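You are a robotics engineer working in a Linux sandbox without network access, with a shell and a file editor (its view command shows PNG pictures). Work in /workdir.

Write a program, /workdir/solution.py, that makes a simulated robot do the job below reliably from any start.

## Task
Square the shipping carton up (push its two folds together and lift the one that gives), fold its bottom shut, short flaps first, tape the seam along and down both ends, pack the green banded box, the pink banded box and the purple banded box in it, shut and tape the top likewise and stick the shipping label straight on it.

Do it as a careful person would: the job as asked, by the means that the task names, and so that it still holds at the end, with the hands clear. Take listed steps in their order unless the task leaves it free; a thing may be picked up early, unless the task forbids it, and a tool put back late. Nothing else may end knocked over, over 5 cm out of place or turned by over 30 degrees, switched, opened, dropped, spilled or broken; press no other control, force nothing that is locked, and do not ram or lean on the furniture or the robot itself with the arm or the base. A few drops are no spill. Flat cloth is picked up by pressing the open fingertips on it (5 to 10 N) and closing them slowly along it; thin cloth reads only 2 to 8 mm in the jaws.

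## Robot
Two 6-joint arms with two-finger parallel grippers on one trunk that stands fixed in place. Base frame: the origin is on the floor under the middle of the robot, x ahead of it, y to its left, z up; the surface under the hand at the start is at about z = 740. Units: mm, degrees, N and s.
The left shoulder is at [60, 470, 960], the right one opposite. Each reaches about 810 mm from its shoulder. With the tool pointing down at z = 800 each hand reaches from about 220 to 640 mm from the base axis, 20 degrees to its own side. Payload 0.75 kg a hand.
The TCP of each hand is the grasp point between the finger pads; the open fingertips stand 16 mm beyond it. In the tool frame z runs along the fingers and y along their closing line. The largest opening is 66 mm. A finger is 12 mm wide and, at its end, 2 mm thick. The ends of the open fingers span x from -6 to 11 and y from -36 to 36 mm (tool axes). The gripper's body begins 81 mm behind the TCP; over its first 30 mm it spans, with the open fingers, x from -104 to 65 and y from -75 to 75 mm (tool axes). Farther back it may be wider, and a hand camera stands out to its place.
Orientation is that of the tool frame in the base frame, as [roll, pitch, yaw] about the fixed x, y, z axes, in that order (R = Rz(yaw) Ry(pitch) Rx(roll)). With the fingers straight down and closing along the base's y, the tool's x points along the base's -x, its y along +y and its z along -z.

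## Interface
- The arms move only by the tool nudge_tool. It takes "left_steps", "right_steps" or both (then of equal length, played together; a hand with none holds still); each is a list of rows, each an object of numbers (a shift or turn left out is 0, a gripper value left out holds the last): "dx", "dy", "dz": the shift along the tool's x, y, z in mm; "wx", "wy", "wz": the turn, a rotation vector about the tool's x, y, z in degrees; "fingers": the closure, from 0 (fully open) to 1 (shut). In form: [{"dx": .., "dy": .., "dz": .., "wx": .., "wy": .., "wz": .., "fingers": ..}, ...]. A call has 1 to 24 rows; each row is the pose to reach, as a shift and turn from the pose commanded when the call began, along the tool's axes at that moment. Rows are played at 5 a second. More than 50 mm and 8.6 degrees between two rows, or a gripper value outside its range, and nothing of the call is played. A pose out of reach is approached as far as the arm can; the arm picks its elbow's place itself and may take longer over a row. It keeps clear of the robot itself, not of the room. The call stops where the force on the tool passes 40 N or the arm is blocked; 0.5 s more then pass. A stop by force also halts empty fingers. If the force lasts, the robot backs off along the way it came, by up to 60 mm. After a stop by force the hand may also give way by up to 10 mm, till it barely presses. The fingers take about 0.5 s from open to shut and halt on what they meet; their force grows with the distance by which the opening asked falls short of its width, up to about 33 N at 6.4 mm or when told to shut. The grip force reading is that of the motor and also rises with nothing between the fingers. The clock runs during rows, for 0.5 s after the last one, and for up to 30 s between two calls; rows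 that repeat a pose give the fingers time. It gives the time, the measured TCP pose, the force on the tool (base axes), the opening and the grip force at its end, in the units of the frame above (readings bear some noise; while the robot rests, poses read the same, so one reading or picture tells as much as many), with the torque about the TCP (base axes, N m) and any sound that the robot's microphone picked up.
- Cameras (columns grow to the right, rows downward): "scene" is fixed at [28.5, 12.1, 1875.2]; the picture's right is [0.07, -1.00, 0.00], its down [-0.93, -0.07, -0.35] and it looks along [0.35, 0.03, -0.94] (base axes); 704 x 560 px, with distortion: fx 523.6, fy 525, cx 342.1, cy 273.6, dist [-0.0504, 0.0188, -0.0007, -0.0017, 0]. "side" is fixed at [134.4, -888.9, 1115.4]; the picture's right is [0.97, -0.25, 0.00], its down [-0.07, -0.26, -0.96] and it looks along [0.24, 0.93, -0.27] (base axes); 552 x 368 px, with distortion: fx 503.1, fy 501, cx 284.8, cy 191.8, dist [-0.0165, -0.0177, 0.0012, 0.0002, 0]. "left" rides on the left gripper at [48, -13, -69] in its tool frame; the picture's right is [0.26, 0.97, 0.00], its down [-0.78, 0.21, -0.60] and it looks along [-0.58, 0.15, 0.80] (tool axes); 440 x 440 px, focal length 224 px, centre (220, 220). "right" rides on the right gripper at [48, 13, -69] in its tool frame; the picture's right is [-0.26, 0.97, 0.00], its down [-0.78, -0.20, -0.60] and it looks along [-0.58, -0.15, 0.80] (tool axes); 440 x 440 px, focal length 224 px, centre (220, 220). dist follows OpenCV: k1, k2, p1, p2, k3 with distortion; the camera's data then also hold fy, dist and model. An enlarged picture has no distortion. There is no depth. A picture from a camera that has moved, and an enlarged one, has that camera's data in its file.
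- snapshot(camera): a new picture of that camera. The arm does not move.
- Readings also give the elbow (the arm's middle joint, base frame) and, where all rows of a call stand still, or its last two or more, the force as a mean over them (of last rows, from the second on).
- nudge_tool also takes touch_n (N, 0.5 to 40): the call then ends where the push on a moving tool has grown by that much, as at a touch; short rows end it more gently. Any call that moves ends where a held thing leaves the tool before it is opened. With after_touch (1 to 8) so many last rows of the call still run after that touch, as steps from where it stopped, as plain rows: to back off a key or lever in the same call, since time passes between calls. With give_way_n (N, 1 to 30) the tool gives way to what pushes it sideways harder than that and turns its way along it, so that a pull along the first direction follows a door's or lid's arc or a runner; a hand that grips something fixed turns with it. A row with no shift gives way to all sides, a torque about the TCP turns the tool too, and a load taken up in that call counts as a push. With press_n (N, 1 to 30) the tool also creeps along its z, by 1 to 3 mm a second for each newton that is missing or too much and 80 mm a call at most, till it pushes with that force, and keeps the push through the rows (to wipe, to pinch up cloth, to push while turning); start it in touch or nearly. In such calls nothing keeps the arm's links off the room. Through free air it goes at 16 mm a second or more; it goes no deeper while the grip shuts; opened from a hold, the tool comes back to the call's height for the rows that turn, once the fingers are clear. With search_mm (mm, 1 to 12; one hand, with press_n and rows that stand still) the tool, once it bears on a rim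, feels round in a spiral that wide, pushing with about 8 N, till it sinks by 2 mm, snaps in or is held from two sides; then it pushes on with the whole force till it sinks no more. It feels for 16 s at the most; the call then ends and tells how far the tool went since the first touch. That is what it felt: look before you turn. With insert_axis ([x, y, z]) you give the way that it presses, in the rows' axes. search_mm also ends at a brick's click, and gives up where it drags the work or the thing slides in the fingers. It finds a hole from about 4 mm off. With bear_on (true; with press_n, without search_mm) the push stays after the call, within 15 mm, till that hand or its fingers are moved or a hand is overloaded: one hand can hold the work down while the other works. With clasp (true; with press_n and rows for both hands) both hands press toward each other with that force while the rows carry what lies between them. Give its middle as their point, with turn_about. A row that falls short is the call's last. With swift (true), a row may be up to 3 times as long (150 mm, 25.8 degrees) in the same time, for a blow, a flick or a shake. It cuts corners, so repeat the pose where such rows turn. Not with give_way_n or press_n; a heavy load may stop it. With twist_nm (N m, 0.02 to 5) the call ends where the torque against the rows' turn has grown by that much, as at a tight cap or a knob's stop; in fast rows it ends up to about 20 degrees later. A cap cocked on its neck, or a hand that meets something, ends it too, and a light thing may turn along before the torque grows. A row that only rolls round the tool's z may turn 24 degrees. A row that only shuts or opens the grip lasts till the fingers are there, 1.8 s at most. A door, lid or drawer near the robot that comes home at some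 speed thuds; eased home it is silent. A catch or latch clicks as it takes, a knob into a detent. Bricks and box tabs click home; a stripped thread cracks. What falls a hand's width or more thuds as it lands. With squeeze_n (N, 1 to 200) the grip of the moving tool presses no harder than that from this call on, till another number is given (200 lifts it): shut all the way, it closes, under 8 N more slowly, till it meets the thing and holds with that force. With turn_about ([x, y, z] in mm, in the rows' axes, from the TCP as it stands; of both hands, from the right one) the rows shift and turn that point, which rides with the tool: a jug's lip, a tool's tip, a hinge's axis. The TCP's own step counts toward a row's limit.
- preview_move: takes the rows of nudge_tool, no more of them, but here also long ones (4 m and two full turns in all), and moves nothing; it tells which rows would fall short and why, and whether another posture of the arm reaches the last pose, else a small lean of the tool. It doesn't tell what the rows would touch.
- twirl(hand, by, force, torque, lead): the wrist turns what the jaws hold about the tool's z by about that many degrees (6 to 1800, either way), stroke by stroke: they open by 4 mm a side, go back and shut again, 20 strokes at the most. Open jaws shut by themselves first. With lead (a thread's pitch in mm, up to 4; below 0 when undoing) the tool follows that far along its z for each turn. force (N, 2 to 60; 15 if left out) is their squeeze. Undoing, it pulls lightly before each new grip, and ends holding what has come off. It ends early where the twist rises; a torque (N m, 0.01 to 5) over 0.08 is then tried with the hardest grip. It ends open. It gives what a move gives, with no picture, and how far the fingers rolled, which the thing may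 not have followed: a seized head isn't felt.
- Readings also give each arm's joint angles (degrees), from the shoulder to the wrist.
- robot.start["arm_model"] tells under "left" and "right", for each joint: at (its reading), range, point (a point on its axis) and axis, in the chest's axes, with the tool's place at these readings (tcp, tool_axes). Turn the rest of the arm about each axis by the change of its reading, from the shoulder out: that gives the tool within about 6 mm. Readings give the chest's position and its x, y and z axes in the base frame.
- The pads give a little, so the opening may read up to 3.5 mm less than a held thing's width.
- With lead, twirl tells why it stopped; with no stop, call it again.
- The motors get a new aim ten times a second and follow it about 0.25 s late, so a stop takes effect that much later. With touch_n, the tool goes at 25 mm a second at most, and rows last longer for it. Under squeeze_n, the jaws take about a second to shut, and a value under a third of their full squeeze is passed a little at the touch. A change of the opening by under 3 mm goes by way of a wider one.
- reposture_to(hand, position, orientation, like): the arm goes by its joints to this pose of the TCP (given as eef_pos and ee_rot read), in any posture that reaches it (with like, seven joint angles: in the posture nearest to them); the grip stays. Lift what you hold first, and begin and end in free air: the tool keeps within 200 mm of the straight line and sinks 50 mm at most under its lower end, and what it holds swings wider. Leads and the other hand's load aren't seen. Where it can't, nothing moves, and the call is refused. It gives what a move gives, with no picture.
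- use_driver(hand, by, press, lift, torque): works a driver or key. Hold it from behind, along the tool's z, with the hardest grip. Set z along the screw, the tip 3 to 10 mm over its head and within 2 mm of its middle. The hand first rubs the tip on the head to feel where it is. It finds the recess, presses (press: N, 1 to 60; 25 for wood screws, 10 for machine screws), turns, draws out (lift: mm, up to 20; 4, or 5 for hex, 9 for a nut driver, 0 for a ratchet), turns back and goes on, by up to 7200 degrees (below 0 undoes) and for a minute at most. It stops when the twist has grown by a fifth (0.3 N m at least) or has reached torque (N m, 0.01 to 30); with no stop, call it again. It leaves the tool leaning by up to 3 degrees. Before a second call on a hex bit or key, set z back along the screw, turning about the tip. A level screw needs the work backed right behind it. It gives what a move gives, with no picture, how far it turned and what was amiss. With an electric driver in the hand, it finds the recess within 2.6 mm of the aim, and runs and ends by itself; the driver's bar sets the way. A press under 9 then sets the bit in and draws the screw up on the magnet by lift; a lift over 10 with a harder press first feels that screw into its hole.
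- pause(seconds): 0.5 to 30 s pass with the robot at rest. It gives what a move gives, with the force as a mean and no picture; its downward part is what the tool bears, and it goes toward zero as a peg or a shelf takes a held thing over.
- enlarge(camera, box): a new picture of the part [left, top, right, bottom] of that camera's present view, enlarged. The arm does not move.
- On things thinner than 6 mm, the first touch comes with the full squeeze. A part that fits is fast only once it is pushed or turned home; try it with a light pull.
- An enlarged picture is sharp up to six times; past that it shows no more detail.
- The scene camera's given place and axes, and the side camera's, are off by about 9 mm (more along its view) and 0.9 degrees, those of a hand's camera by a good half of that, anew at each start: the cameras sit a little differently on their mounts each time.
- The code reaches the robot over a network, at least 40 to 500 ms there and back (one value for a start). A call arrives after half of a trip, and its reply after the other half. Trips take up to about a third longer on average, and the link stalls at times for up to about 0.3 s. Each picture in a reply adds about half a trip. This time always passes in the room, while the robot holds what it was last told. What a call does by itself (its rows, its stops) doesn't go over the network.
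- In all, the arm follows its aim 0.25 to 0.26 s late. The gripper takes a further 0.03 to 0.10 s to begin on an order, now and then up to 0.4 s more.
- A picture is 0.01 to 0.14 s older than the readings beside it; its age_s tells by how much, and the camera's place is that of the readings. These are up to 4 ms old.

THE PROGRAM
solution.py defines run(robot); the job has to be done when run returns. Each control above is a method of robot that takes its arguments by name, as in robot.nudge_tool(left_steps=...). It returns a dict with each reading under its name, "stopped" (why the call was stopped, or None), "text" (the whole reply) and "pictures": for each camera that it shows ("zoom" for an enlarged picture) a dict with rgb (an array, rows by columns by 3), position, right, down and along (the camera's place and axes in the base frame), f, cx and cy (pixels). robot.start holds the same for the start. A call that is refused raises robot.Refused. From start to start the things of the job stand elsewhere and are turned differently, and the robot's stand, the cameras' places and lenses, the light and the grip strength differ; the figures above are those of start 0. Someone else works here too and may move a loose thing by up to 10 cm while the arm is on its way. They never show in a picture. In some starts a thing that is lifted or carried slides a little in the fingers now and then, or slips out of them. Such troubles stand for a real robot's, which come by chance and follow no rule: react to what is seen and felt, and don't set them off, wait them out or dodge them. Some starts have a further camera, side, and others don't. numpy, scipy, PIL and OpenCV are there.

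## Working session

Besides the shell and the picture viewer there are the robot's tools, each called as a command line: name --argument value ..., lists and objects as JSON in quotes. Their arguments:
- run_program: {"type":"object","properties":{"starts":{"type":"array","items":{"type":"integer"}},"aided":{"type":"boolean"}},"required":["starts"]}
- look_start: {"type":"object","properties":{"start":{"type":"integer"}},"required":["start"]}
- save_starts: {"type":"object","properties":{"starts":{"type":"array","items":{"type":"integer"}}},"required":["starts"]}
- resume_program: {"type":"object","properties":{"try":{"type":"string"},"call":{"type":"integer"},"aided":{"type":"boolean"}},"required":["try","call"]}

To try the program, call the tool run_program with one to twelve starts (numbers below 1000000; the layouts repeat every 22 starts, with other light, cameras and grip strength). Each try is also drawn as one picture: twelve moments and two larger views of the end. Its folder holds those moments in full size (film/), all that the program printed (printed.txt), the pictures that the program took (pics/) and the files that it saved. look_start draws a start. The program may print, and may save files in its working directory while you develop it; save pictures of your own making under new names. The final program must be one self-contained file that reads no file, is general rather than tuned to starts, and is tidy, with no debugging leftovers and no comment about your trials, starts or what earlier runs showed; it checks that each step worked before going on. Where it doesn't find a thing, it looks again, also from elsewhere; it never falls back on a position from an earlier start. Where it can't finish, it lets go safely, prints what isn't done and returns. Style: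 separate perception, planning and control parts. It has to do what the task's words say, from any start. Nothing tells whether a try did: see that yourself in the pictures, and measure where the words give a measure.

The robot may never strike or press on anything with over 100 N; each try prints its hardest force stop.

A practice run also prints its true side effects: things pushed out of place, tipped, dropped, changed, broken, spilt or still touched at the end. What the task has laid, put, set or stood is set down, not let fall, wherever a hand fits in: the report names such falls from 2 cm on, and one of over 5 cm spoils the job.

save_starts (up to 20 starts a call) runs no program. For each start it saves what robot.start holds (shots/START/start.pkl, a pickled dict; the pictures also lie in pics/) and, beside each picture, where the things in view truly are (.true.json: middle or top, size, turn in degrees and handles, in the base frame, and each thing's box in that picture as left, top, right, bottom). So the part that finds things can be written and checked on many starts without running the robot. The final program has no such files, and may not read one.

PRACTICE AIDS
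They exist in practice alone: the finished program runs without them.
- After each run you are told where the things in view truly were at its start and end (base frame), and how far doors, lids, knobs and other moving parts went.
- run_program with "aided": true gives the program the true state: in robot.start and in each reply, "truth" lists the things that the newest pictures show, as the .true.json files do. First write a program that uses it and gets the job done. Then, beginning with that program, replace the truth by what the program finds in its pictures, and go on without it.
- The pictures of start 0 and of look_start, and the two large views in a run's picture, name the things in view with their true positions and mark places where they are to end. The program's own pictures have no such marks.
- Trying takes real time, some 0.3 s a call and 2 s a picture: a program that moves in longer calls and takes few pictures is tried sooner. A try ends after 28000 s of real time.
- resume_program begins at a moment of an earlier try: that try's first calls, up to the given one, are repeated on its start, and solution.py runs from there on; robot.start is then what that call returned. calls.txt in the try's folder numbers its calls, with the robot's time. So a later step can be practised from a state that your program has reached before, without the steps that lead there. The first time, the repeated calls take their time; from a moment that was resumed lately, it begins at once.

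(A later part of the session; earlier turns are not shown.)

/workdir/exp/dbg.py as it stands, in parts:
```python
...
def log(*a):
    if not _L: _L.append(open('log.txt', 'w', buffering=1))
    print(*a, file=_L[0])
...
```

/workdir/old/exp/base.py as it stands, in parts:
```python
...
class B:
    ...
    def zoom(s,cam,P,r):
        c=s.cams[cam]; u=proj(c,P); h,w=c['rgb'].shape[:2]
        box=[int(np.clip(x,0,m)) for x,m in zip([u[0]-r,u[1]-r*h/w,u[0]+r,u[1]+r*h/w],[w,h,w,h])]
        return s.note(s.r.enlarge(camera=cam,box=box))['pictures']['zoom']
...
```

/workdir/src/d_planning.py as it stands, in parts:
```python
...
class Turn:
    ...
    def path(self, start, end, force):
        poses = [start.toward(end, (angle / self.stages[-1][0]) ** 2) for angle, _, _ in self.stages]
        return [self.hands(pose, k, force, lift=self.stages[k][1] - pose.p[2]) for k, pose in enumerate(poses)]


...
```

```bash
cd /workdir && sed -n '/==== seal/,$p' runs/076_start101/log.txt | cut -c1-190; grep "cal\|met " runs/076_start101/log.txt; cat src/c_perception.py | sed -n '/def locate_held_gun/,/^def /p'
```

```text
>> ==== seal #121 t340
>>     #122 true [372.3  32.2 888.1] az 94.0 up [   0    0 -100] th 91 baB=53 frB=53 leB=96 riB=91
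>>     seen [375.8  26.7  93.   88.4] 1.00 0.92
  #123 t343 l tip 367 189 986 err 0.1 1.5 -2.1 r0.1 F -8 5 -1 w0.0 q 29 0 109 29 60 -73
  #123 t343 r tip 384 -136 986 err -1.7 2.0 -2.1 r0.6 F -7 -4 -1 w0.0 q 32 8 100 41 58 -78
>>     #124 true [372.2  32.3 888.1] az 93.9 up [   0    0 -100] th 91 baB=53 frB=53 leB=96 riB=91
>>     check [375.3  26.6  93.4  88.4] 1.00 0.91
  #125 t345 l tip 367 173 930 err 0.3 0.8 0.9 r0.4 F 2 0 5 w0.0 q 32 5 113 32 51 -77
  #125 t345 r tip 384 -120 930 err -2.4 1.0 -0.8 r0.4 F 0 0 4 w0.0 q 34 13 104 45 50 -84
  #126 t346 r tip 384 -120 930 err -0.6 2.4 0.5 r0.4 F -8 -5 0 w0.0 q 34 13 103 45 49 -84
  #127 t347 r tip 384 -120 930 err -1.2 0.6 -1.3 r0.5 F 8 5 -2 w0.0 q 33 13 104 46 49 -85
  #128 t349 l tip 368 151 930 err 1.9 1.2 -0.5 r0.4 F -10 14 -1 w0.0 q 34 7 110 31 49 -74
  #128 t349 r tip 383 -98 930 err 3.2 -1.7 -1.7 r0.6 F -8 -14 0 w0.0 q 36 15 101 45 49 -81
  #129 t354 l tip 249 38 940 err 1.6 3.1 -3.8 r0.7 F -8 14 -2 w0.0 q 72 6 111 -22 36 32
  #129 t354 r tip 461 -94 940 err 1.8 -2.8 -1.2 r1.3 F -8 -10 -1 w0.0 q 29 36 64 42 78 -93
  #130 t356 l tip 249 38 928 err -0.0 1.4 -3.5 r0.6 F 0 -1 3 w0.0 q 72 7 112 -23 33 34
  #130 t356 r tip 461 -94 928 err 2.0 -3.4 -5.6 r0.8 F 1 -1 2 w0.0 q 29 37 66 42 76 -95
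  #131 t358 l tip 228 51 930 err 0.8 4.8 -6.1 r1.0 F 4 -11 -2 w0.0 q 74 4 116 -25 34 38
  #131 t358 r tip 482 -107 930 err 0.4 0.1 -2.5 r0.5 F -15 -6 -2 w0.0 q 27 40 60 41 80 -95
  #132 t359 l tip 217 58 986 err 0.9 4.1 -6.0 r1.0 F 0 0 -6 w0.0 q 76 -2 112 -21 44 33
  #132 t359 r tip 493 -114 986 err 0.5 -1.1 -3.8 r0.6 F -16 -7 -3 w0.0 q 25 40 48 40 89 -89
  #133 t362 l tip 320 320 1080 err -1.3 -1.8 3.2 r1.1 F 2 -1 -5 w0.0 q 25 -25 110 6 77 -26
  #133 t362 r tip 320 -320 1080 err 0.6 -0.7 3.6 r0.9 F 5 3 5 w0.0 q 22 -24 109 14 77 -31
>>     #134 true [352.3 -24.5 888.1] az 144.7 up [   0    0 -100] th 92 baB=53 frB=53 leB=96 riB=91
>>     seen [354.5 -29.5 144.4  88.8] 1.00 0.90
  #135 t368 r tip 372 -284 928 err 0.3 3.0 0.1 r0.6 F 2 0 4 w46.0 q 43 -8 129 -32 40 -114
>>     homed [ 408.6 -263.8   -1. ] [ 406.3 -262.9   -1.1] 0.99 0.89
  #137 t371 r tip 369 -283 838 err -0.4 3.5 0.8 r0.7 F 0 0 3 w46.0 q 44 4 137 -54 26 -88
>>     homed [ 406.3 -262.9   -1.1] [ 407.3 -262.6   -1. ] 0.88 0.93
  #139 t372 r tip 370 -282 808 err -0.3 3.6 0.4 r0.3 F 1 1 4 w46.0 q 44 10 137 -66 23 -74
  #140 t373 r tip 370 -282 808 err 0.2 2.2 0.4 r0.4 F 5 7 -6 w46.0 q 43 10 137 -66 23 -75
  #141 t374 r tip 370 -282 808 err 0.6 0.7 0.0 r0.4 F 5 6 -4 w46.0 q 43 10 137 -66 23 -75
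  #142 t376 r tip 370 -282 758 err 1.5 1.1 -0.6 r0.4 F -4 -4 5 w46.0 q 43 21 137 -93 21 -46
>> gun width 21.9 33.1
  #144 t382 r tip 401 -265 909 err -1.9 -3.2 -2.5 r1.1 F -11 -4 -4 w21.9 q 21 28 82 20 94 -149
  #145 t385 r tip 463 -247 985 err -0.8 -3.7 -8.3 r1.6 F 4 2 -10 w21.9 q 12 28 73 40 94 -113
>>     #146 true [352.2 -24.7 888.1] az 144.8 up [   0    0 -100] th 92 baB=53 frB=53 riB=91
>>     seen [354.7 -29.8 144.2  88.6] 1.00 0.89
  #147 t389 r tip 540 -214 1132 err -0.5 -2.8 -3.4 r1.2 F 16 3 -2 w21.9 q 13 8 84 56 54 -56
  #148 t392 l tip 330 -12 1052 err -2.1 -2.1 -2.4 r1.0 F -5 12 -4 w65.6 q 69 17 74 -24 62 38
>>     #149 true [352.3 -24.5 888. ] az 144.7 up [   0    0 -100] th 92 baB=53 frB=53 leB=96 riB=91
>>     check [354.8 -29.3 144.   88.5] 0.57 0.90
  #150 t394 l tip 330 -12 1052 err 1.8 -0.5 -6.1 r0.6 F 4 -14 4 w65.6 q 68 17 75 -24 61 38
  #151 t395 l tip 330 -12 1052 err -2.2 1.3 -7.3 r1.3 F 5 -11 0 w65.6 q 68 17 75 -24 62 38
  #152 t396 l tip 330 -12 1052 err 1.5 -0.6 -1.5 r0.7 F 0 -2 -4 w65.6 q 69 17 75 -25 61 39
  #153 t399 l tip 331 -12 960 err 0.8 1.8 1.8 r0.7 F 0 -4 12 w65.0 q 68 19 89 -28 46 46
  #154 t400 l tip 331 -12 957 err 1.4 2.6 2.7 r0.5 F 2 -6 23 w65.0 q 68 19 89 -29 46 46
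  #155 t401 l tip 331 -12 959 err 2.5 5.5 0.2 r0.8 F 4 -4 11 w65.1 q 68 19 89 -28 46 46
>> top 2.8969888044357504
  #156 t405 r tip 624 -201 952 err -3.9 4.0 -1.3 r0.8 F -17 -1 -1 w21.9 q 6 48 63 84 72 -45
  #157 t406 r tip 624 -201 952 err -1.4 2.9 -0.6 r0.7 F -17 -2 -1 w21.9 q 6 48 63 84 73 -45
  #158 t407 r tip 624 -201 952 err -0.5 2.3 -4.1 r0.4 F 13 2 -8 w21.9 q 6 49 63 85 72 -45
  #159 t408 r tip 624 -201 952 err 0.7 1.2 1.3 r0.4 F 4 1 -9 w21.9 q 6 49 62 85 73 -45
>>     #160 true [353.8 -20.8 887.9] az 144.9 up [   0    0 -100] th 92 baB=90 frB=90 leB=96 riB=91 baT=3
>> GUN air-1 c -1.2 h 0.8 roller -4.0 est -2.9 -3.0 -0.7 yaw -2 tilt 91
  #161 t409 r tip 624 -201 952 err 0.4 0.9 0.8 r0.4 F 11 1 -9 w21.9 q 6 49 62 84 73 -45
>>     #162 true [353.8 -20.8 887.9] az 144.9 up [   0    0 -100] th 92 baB=90 frB=90 leB=96 riB=91 baT=3
>> gun aside -5.698363836308339 1.365622642457154 0.82 0.82
  #163 t410 r tip 623 -202 952 err -0.4 0.6 0.4 r0.2 F -17 -1 -3 w21.9 q 6 49 62 83 73 -44
  #164 t412 r tip 611 -194 952 err -0.8 -0.4 -3.0 r0.7 F 27 -2 -10 w21.9 q 7 47 66 84 73 -46
     !! ['heard: rip']
  #165 t414 r tip 612 -192 967 err -2.2 -0.4 -6.5 r1.1 F 9 -3 -14 w21.9 q 7 46 65 84 73 -45
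  #166 t415 r tip 613 -191 982 err -2.1 -0.3 -5.5 r1.0 F 15 -2 -11 w21.9 q 7 45 64 83 73 -43
     !! ['heard: rip']
  #167 t417 r tip 612 -191 997 err -2.4 1.0 -3.7 r1.6 F 7 -2 -11 w21.9 q 7 44 63 82 74 -41
     !! ['heard: rip']
>> tape -1 58 out -0 [ 1.2  3.8 -6.6] 21.9 rrr
>>     #168 true [350.1 -21.2 887.9] az 144.3 up [   0    0 -100] th 92 baB=90 frB=90 leB=96 riB=91
>> GUN on-1_58 c -2.7 h -4.8 roller 0.4 est -3.8 -4.8 0.7 yaw 2 tilt 90
  #169 t423 r tip 592 -180 1069 err 0.8 -1.8 -3.4 r0.5 F 20 2 -5 w21.9 q 10 31 66 72 67 -40
  #170 t428 r tip 528 -134 1115 err 9.3 -13.4 5.4 r2.1 F 18 3 0 w21.9 q 20 14 78 54 51 -45
  #171 t432 r tip 483 -101 1149 err -5.7 3.5 0.2 r1.0 F 14 8 -1 w21.9 q 34 5 82 32 41 -33
     !! ['heard: rip']
  #172 t433 r tip 483 -101 1149 err 0.4 -3.4 1.2 r0.3 F -10 -7 -10 w21.9 q 33 6 81 32 42 -34
>> over lid [-1.7  2.3  1.3]
  #173 t435 r tip 483 -101 1139 err -0.2 -3.9 4.8 r0.7 F 8 5 8 w21.9 q 33 5 83 32 40 -35
  #174 t436 r tip 483 -101 1143 err -3.0 -4.5 0.1 r1.1 F 0 -1 1 w21.9 q 33 5 83 32 41 -35
  #175 t437 r tip 475 -86 1143 err -2.9 0.1 -0.5 r0.8 F -4 -5 6 w21.9 q 36 6 82 29 40 -31
     !! ['heard: rip']
  #176 t439 r tip 459 -80 1143 err -5.5 1.5 -0.1 r1.7 F 9 6 7 w21.9 q 39 4 85 27 38 -28
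     !! ['heard: rip']
  #177 t440 r tip 446 -70 1143 err -5.3 0.9 -0.2 r1.6 F 10 5 8 w21.9 q 41 3 85 24 37 -25
     !! ['heard: rip']
>> tape 0 -55 out 6 [ 1.   4.  -0.9] 21.9 rrr
>>     #178 true [350.1 -21.  887.9] az 144.3 up [   0    0 -100] th 92 baB=90 frB=90 leB=96 riB=91
>> GUN on0_-55 c -0.5 h -0.6 roller -0.4 est -2.9 -3.1 0.3 yaw 7 tilt 90
  #179 t446 l tip 365 35 989 err 2.4 1.2 7.5 r1.5 F -9 7 -2 w0.0 q 40 17 93 51 56 -88
  #180 t448 l tip 365 35 961 err 5.6 3.4 1.3 r2.0 F 4 -1 24 w0.0 q 39 19 95 52 54 -93
  #181 t449 l tip 365 35 962 err 4.0 4.8 0.0 r1.8 F -3 2 10 w0.0 q 39 19 95 52 54 -92
  #182 t450 r tip 446 -70 1143 err -6.5 0.8 -0.2 r1.5 F 1 1 1 w21.9 q 41 3 86 24 37 -25
  #183 t452 r tip 426 -54 1144 err -5.7 0.5 0.7 r1.4 F 9 6 8 w21.9 q 46 2 86 17 35 -19
     !! ['heard: rip']
  #184 t454 r tip 405 -40 1145 err -5.7 -0.4 0.6 r0.8 F 7 7 7 w21.9 q 50 1 87 8 34 -10
     !! ['heard: rip']
  #185 t456 r tip 385 -25 1146 err -8.0 0.6 0.9 r0.6 F 2 -2 -1 w21.9 q 55 1 87 -1 35 -2
     !! ['heard: rip']
>> tape 0 0 out 5 [6.3 4.9 0.9] 21.9 rrr
>>     #186 true [349.9 -21.3 887.9] az 144.4 up [   0    0 -100] th 92 baB=90 frB=90 leB=96 riB=91
>> GUN on0_0 c 1.1 h 1.0 roller 1.3 est -1.7 -1.7 0.6 yaw -180 tilt 90
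  #187 t457 r tip 385 -25 1146 err -8.3 0.0 0.8 r0.6 F -2 -3 -4 w21.9 q 55 1 87 -2 35 -1
  #188 t459 r tip 365 -8 1148 err -3.6 0.3 -0.2 r0.4 F -2 -8 2 w21.9 q 60 2 86 -11 36 7
     !! ['heard: rip']
  #189 t461 r tip 342 4 1148 err -5.8 1.2 -0.0 r0.5 F 0 -6 7 w21.9 q 64 2 86 -19 37 14
     !! ['heard: rip']
  #190 t463 r tip 321 19 1148 err -5.1 0.7 0.3 r0.4 F -2 -9 2 w21.9 q 69 3 85 -26 40 20
     !! ['heard: rip']
>> tape 0 56 out 6 [3.5 2.5 0.3] 21.9 rrr
>>     #191 true [349.9 -21.3 887.9] az 144.4 up [   0    0 -100] th 92 baB=90 frB=90 leB=96 riB=91
>> GUN on0_56 c 3.7 h 0.9 roller 7.7 est -0.8 -0.7 0.9 yaw -186 tilt 89
  #192 t464 r tip 321 19 1148 err -5.4 1.1 0.2 r0.5 F -1 -4 5 w21.9 q 69 4 85 -27 40 21
  #193 t466 r tip 300 34 1148 err -6.4 1.3 0.3 r0.7 F -1 -9 3 w21.9 q 74 5 83 -32 43 25
     !! ['heard: rip']
  #194 t468 r tip 279 49 1148 err -7.0 2.2 0.4 r0.8 F 0 -8 2 w21.9 q 78 7 80 -37 46 28
     !! ['heard: rip']
  #195 t469 r tip 258 64 1147 err -7.9 2.2 0.1 r0.6 F 1 -9 1 w21.9 q 82 10 77 -41 50 31
>> tape 0 112 out 6 [ 7.8  1.2 -0. ] 21.9 rr
>>     #196 true [349.9 -21.2 887.9] az 144.3 up [   0    0 -100] th 92 baB=90 frB=90 leB=96 riB=91
>> GUN on0_112 c 4.6 h 3.6 roller 6.1 est -0.0 1.0 0.3 yaw -182 tilt 89
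  #197 t475 r tip 188 113 1124 err -10.9 3.2 5.3 r1.9 F 3 -16 -8 w21.9 q 96 26 63 -62 68 29
  #198 t481 r tip 124 159 1049 err -10.6 2.6 4.2 r2.4 F 5 -18 -5 w21.9 q 104 48 47 -78 80 19
  #199 t484 r tip 110 170 1010 err -10.7 3.0 3.8 r2.5 F 6 -21 -3 w21.9 q 106 57 41 -84 83 14
  #200 t485 r tip 110 170 997 err -11.4 3.3 5.5 r2.5 F 0 -4 -1 w21.9 q 106 58 42 -84 83 16
  #201 t486 r tip 110 170 997 err -8.2 3.1 -4.8 r2.1 F -2 4 -11 w21.9 q 105 58 43 -84 82 17
  #202 t487 r tip 110 170 997 err -2.3 1.3 -1.9 r0.7 F -1 7 -11 w21.9 q 105 58 42 -83 83 15
  #203 t488 r tip 110 170 997 err -1.8 1.0 1.6 r0.9 F -7 28 -9 w21.9 q 105 57 43 -83 83 15
>>     #204 true [349.9 -21.3 887.8] az 144.3 up [   0    0 -100] th 92 baB=90 frB=90 leB=96
>> GUN air1 c 6.0 h 4.6 roller 8.0 est -1.2 -0.9 -1.3 yaw -180 tilt 91
  #205 t489 r tip 110 170 997 err -1.0 0.4 0.6 r0.3 F -7 29 -9 w21.9 q 105 57 43 -83 83 15
>>     #206 true [349.9 -21.3 887.8] az 144.3 up [   0    0 -100] th 92 baB=90 frB=90 leB=96
>> gun aside 8.594312839775782 -0.9371063955489711 0.85 0.85
  #207 t491 r tip 113 175 997 err -0.6 0.9 6.5 r0.7 F 3 -12 -2 w21.9 q 104 58 42 -83 82 14
  #208 t492 r tip 113 175 997 err -0.7 1.4 2.1 r0.5 F 0 -1 -2 w21.9 q 104 58 42 -83 81 15
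  #209 t493 r tip 113 175 997 err -0.0 -0.2 4.2 r0.6 F 1 -3 -8 w21.9 q 104 58 42 -83 82 14
  #210 t494 r tip 113 175 997 err -0.5 -0.0 -0.1 r0.2 F -6 23 -7 w21.9 q 104 58 42 -83 82 15
  #211 t495 r tip 125 166 997 err 1.9 -1.6 -3.7 r1.0 F -9 27 -10 w21.9 q 103 54 50 -84 81 18
     !! ['heard: rip']
  #212 t496 r tip 128 164 997 err 0.4 -2.1 -3.5 r1.0 F -12 27 -11 w21.9 q 103 53 52 -84 80 19
  #213 t498 r tip 130 163 975 err -1.0 -1.3 5.7 r1.0 F -5 3 0 w21.9 q 103 54 53 -85 80 21
  #214 t500 r tip 131 164 956 err -0.8 -1.6 6.0 r0.8 F -3 -8 0 w21.9 q 103 56 54 -85 80 23
     !! ['heard: rip']
>> tape 1 8 out -6 [-1.   1.5  8. ] 21.9 rr
>>     #215 true [362.4 -29.5 887.8] az 146.9 up [   0    0 -100] th 92 baB=90 frB=90 leB=96
>> GUN on1_8 c -11.4 h -13.9 roller -7.7 est -1.4 -1.4 -0.1 yaw -181 tilt 91
  #216 t502 r tip 185 122 1141 err -70.7 51.7 -195.1 r41.5 F 5 -16 -2 w21.9 q 104 60 46 -81 80 21
>>   !! #216 ['stopped in row 6 (right hand): the force on the tool passed its limit at 40 N (the readings are from after the stop); the commanded pose is now the measured one']
  #217 t504 r tip 175 130 1115 err -61.0 42.7 -173.5 r34.7 F 2 -8 -3 w21.9 q 104 60 46 -81 80 21
  #217 t504 l tip 365 35 962 err 3.3 4.7 0.4 r1.5 F -2 1 -1 w0.0 q 39 19 95 52 55 -92
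>>   !! #217 ['stopped in row 4 (right hand): the force on the tool passed its limit at 40 N (the readings are from after the stop); the commanded pose is now the measured one']
  #218 t510 r tip 157 143 1073 err -2.3 0.1 7.7 r0.7 F -3 23 -4 w21.9 q 99 36 58 -69 72 26
  #218 t510 l tip 365 35 962 err 3.8 2.4 0.3 r1.1 F 0 2 14 w0.0 q 39 20 95 53 55 -93
  #219 t513 r tip 199 112 1175 err -5.4 -0.6 10.2 r1.0 F 0 5 -8 w21.9 q 92 23 53 -48 67 23
  #219 t513 l tip 365 35 962 err 3.8 2.2 0.2 r1.1 F -1 2 14 w0.0 q 39 20 95 53 55 -93
     !! ['heard: snap']
  #220 t516 r tip 451 -71 1178 err -1.4 -2.6 12.2 r0.9 F -10 -7 -11 w21.9 q 40 4 77 24 43 -23
  #221 t519 l tip 368 37 1032 err 2.4 -0.5 9.1 r1.4 F 0 -1 -7 w0.0 q 39 15 86 47 62 -82
  #222 t522 l tip 320 320 1080 err -3.8 -1.8 6.3 r2.2 F 7 -4 4 w0.0 q 24 -26 111 7 77 -27
  #223 t524 r tip 553 -194 1172 err 0.9 1.3 -1.5 r0.6 F -13 -4 -11 w21.9 q 15 13 68 48 59 -45
  #224 t530 r tip 403 -263 925 err -3.0 4.4 3.9 r1.1 F 16 6 -5 w21.9 q 21 26 80 22 96 -145
  #225 t531 r tip 397 -265 919 err -1.1 0.8 1.1 r0.7 F 15 6 -6 w21.9 q 22 26 82 20 94 -148
  #226 t536 r tip 372 -282 754 err -3.1 5.4 3.8 r0.9 F 0 0 4 w21.9 q 44 21 138 -93 21 -46
  #227 t537 r tip 372 -282 752 err -2.2 5.7 5.8 r1.2 F -2 -1 11 w21.9 q 44 21 138 -95 21 -44
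  #229 t542 r tip 372 -282 904 err -1.4 0.4 4.7 r0.8 F 1 1 -6 w52.8 q 43 -7 132 -35 35 -110
  #230 t547 l tip 320 320 1080 err 1.6 1.2 0.0 r0.1 F -4 2 -5 w0.0 q 24 -24 110 6 78 -27
  #230 t547 r tip 320 -320 1080 err -0.2 0.6 0.7 r0.7 F 1 2 -5 w52.8 q 23 -24 109 13 76 -30
>>     #231 true [362.3 -29.6 888. ] az 146.8 up [   0    0 -100] th 92 baB=90 frB=90 leB=96 riB=91
>>     seen [365.  -35.4 146.4  88.4] 1.00 0.94
>>     #232 true [362.3 -29.6 888. ] az 146.8 up [   0    0 -100] th 92 baB=90 frB=90 leB=96 riB=91
>> tones [323. 278. 255. 248. 201. 161. 121.  82.  50.  48.  64.  82.]
  #233 t552 l tip 219 61 963 err 2.1 4.8 -4.3 r1.3 F -2 9 -1 w66.1 q 79 3 109 -30 51 59
  #233 t552 r tip 491 -143 963 err -0.2 2.1 -4.8 r0.6 F -17 -8 -3 w65.6 q 26 45 42 33 98 -100
>> tones [nan nan nan]
>> tones [251. 249. 231.]
  #236 t556 l tip 320 320 1080 err -0.5 0.3 -0.0 r1.0 F 5 -3 0 w66.1 q 25 -24 110 4 78 -25
  #236 t556 r tip 320 -320 1080 err -1.4 -3.3 0.5 r0.7 F 6 3 4 w65.6 q 22 -25 110 13 76 -31
>> ==== calibrate #0 t0
>> cal [419.3  12.4  79.4] 0.97 16
>> met left 1.3284821591796572
>> met right -0.5848360024824615
def locate_held_gun(view, frame):
    """Measure how the gun stands against this frame; the numbers are a shift and a rotation vector in it."""
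    fits = [refine(view, lambda x: placed(nudged(frame, x), GUN_SOLIDS), np.r_[Z * aside, 0, 0, 0], (6, 3, 10, 0.5, 3, 1.5))
            for aside in (0, 16, -16)]
    return max(fits, key=lambda seen: round(seen.fitting * 5))


def locate_packed_box(view, frame):
```

```bash
cd /workdir && ls runs/076_start101/pics | grep png | tail -22 | tr '\n' ' '; python3 - <<'EOF'
from PIL import Image, ImageDraw
import glob,os
z=sorted(glob.glob('runs/076_start101/pics/*zoom.png'))
fs=['runs/075_start101/pics/%s_zoom.png'%f for f in (189,273,312,492)]+[f for f in z if int(os.path.basename(f)[:3])>170][-14:]
print(fs)
S=420;H=340
im=Image.new('RGB',(4*S,5*H))
for i,f in enumerate(fs):
    a=Image.open(f).convert('RGB'); a.thumbnail((S,H),Image.LANCZOS)
    im.paste(a,((i%4)*S,(i//4)*H)); ImageDraw.Draw(im).text(((i%4)*S+3,(i//4)*H+3),f[5:],fill=(255,255,0))
im.save('tmp/v.png')
EOF
```

```text
149_zoom.png 150_zoom.png 152_zoom.png 163_zoom.png 166_right.png 168_right.png 176_zoom.png 180_zoom.png 191_zoom.png 193_zoom.png 200_zoom.png 211_zoom.png 220_zoom.png 225_zoom.png 230_zoom.png 239_zoom.png 241_zoom.png 250_zoom.png 268_zoom.png 269_zoom.png 271_left.png 272_right.png ['runs/075_start101/pics/189_zoom.png', 'runs/075_start101/pics/273_zoom.png', 'runs/075_start101/pics/312_zoom.png', 'runs/075_start101/pics/492_zoom.png', 'runs/076_start101/pics/176_zoom.png', 'runs/076_start101/pics/180_zoom.png', 'runs/076_start101/pics/191_zoom.png', 'runs/076_start101/pics/193_zoom.png', 'runs/076_start101/pics/200_zoom.png', 'runs/076_start101/pics/211_zoom.png', 'runs/076_start101/pics/220_zoom.png', 'runs/076_start101/pics/225_zoom.png', 'runs/076_start101/pics/230_zoom.png', 'runs/076_start101/pics/239_zoom.png', 'runs/076_start101/pics/241_zoom.png', 'runs/076_start101/pics/250_zoom.png',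 'runs/076_start101/pics/268_zoom.png', 'runs/076_start101/pics/269_zoom.png']
```

View /workdir/tmp/v.png

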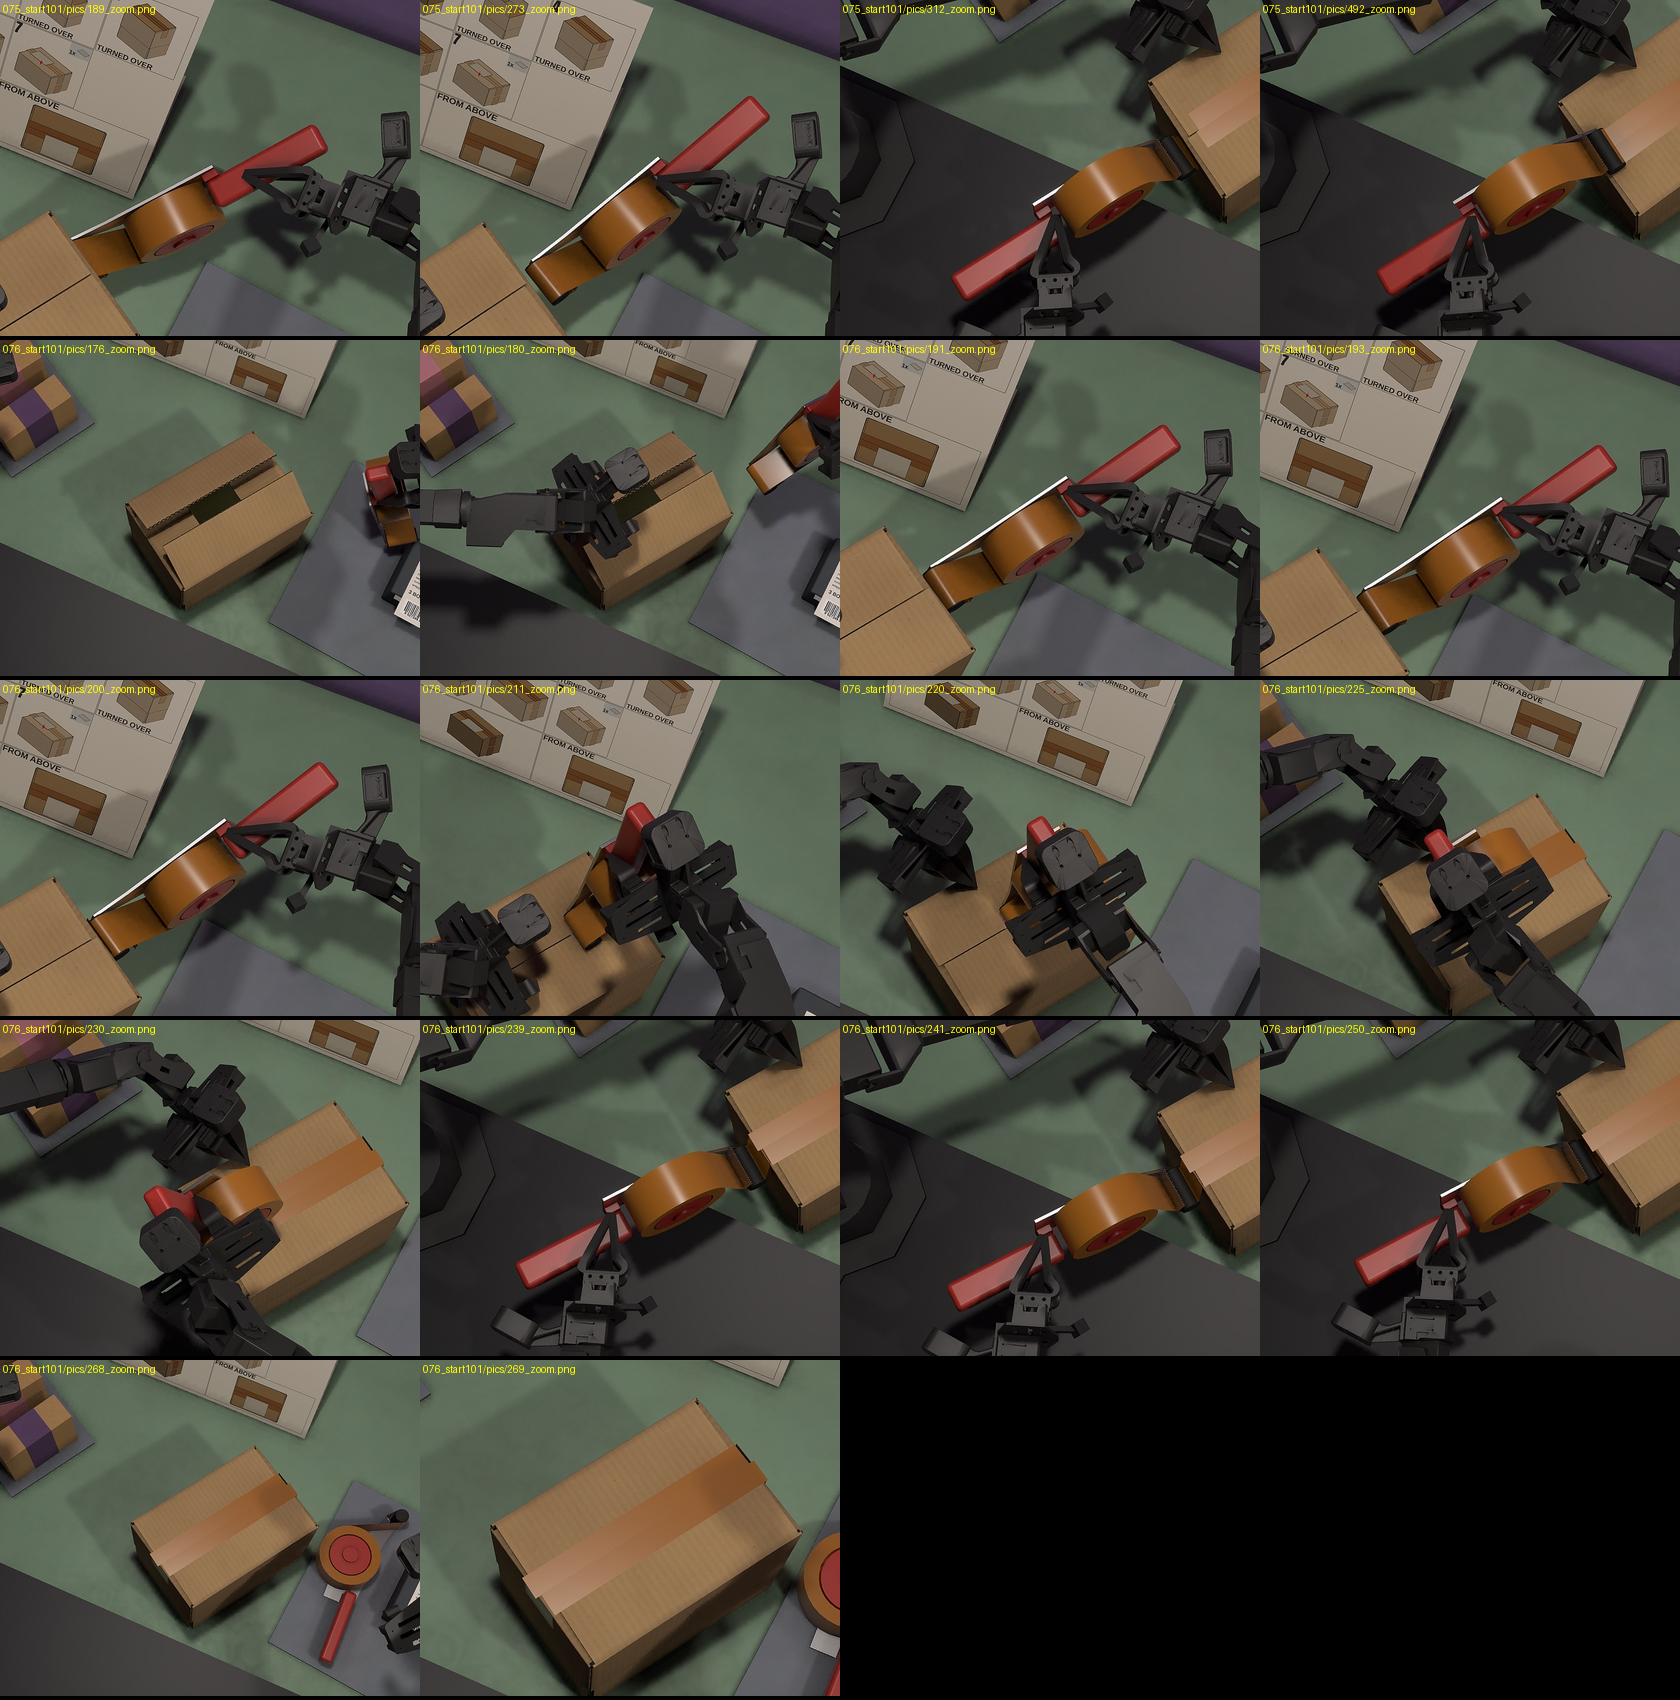

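```bash
cd /workdir && cat > tmp/slide.py <<'EOF'
import re,glob,sys,numpy as np
for f in sorted(sum([glob.glob('/workdir/runs/%s/log.txt'%a) for a in sys.argv[1:]],[])):
    st=None; T=None; lastL=None; Ls=[]; before=None; out=[]
    for l in open(f):
        if l.startswith('>> ===='): st=l.split()[2]; before=None
        if st not in('seal','seal2'): continue
        m=re.match(r'>>\s+#\d+ true \[\s*(\S+)\s+(\S+)\s+(\S+)\s*\] az (\S+)',l)
        if m:
            T=np.array([float(x) for x in m.groups()])
            if before is not None and want: out.append('%s Fz %s slid %.0f turn %.1f'%(st,before[1],np.hypot(*(T-before[0])[:2]),((T-before[0])[3]+90)%180-90)); before=None
        m=re.match(r'\s+#\d+ t\d+ l tip .* err (\S+) (\S+) (\S+) .* F (\S+) (\S+) (\S+)',l)
        if m: Ls.append(m[6])
        if l.startswith('>> tape 0 112'): before=(T,','.join(Ls[-3:])); want=False
        if l.startswith('>> tape 1'): want=True
    print(f[14:26],' | '.join(out))
EOF
python3 tmp/slide.py '07[0-6]*'
```

```text
070_start66/ 
071_start69/ 
072_start66/ seal Fz -1,27,15 slid 5 turn 1.1
072_start73/ seal Fz 0,23,13 slid 6 turn 1.3 | seal2 Fz 2,22,13 slid 1 turn 0.2
072_start74/ seal Fz 10,-1,23 slid 1 turn 0.3 | seal2 Fz 10,2,23 slid 0 turn 0.0
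072_start75/ seal Fz -1,23,12 slid 6 turn 1.3 | seal2 Fz 9,1,21 slid 0 turn -0.2
072_start76/ seal Fz 13,-1,20 slid 1 turn 0.2 | seal2 Fz 9,1,21 slid 0 turn 0.0
072_start77/ seal Fz 10,0,21 slid 2 turn 0.4 | seal2 Fz 9,2,23 slid 0 turn 0.0
072_start78/ seal Fz 12,0,22 slid 1 turn 0.1 | seal2 Fz 11,1,23 slid 0 turn 0.0
072_start79/ seal Fz -2,27,13 slid 6 turn 1.5 | seal2 Fz 8,1,24 slid 0 turn -0.1
073_start59/ seal Fz 11,-2,22 slid 0 turn 0.1 | seal2 Fz 8,2,23 slid 0 turn 0.0
073_start66/ seal Fz -2,25,12 slid 5 turn 1.3 | seal2 Fz 2,25,15 slid 0 turn 0.0
073_start80/ seal Fz 0,27,12 slid 1 turn 0.2 | seal2 Fz 9,0,21 slid 0 turn 0.0
073_start81/ seal Fz 14,-1,25 slid 0 turn -0.1 | seal2 Fz 10,2,23 slid 0 turn 0.0
073_start82/ seal Fz -1,20,12 slid 6 turn 1.0 | seal2 Fz 2,23,16 slid 0 turn -0.1
073_start83/ seal Fz -2,23,12 slid 3 turn 0.6 | seal2 Fz 9,1,20 slid 0 turn -0.1
073_start84/ seal Fz 9,-1,25 slid 0 turn 0.0 | seal2 Fz 14,1,26 slid 0 turn 0.0
073_start85/ seal Fz 10,0,21 slid 1 turn 0.1 | seal2 Fz 9,1,20 slid 0 turn -0.1
074_start80/ seal Fz -1,23,11 slid 3 turn 0.6 | seal2 Fz 2,22,16 slid 0 turn 0.0
074_start82/ seal Fz 0,21,16 slid 1 turn 0.0 | seal2 Fz 16,2,27 slid 0 turn 0.0
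074_start84/ seal Fz 11,-1,26 slid 0 turn 0.1 | seal2 Fz 7,1,23 slid 0 turn -0.1
074_start86/ seal Fz 13,-1,25 slid 0 turn 0.0 | seal2 Fz 10,1,23 slid 0 turn -0.2
074_start87/ seal Fz 12,-1,26 slid 1 turn 0.1 | seal2 Fz 14,2,24 slid 0 turn -0.1
074_start88/ seal Fz -1,25,13 slid 3 turn 0.4 | seal2 Fz 1,24,15 slid 0 turn -0.1
074_start89/ seal Fz -1,23,12 slid 6 turn 1.5 | seal2 Fz 0,25,15 slid 0 turn 0.0
074_start90/ seal Fz 0,19,11 slid 6 turn 1.0 | seal2 Fz 11,2,28 slid 0 turn 0.0
076_start101 seal Fz -2,24,10 slid 15 turn 2.5
```

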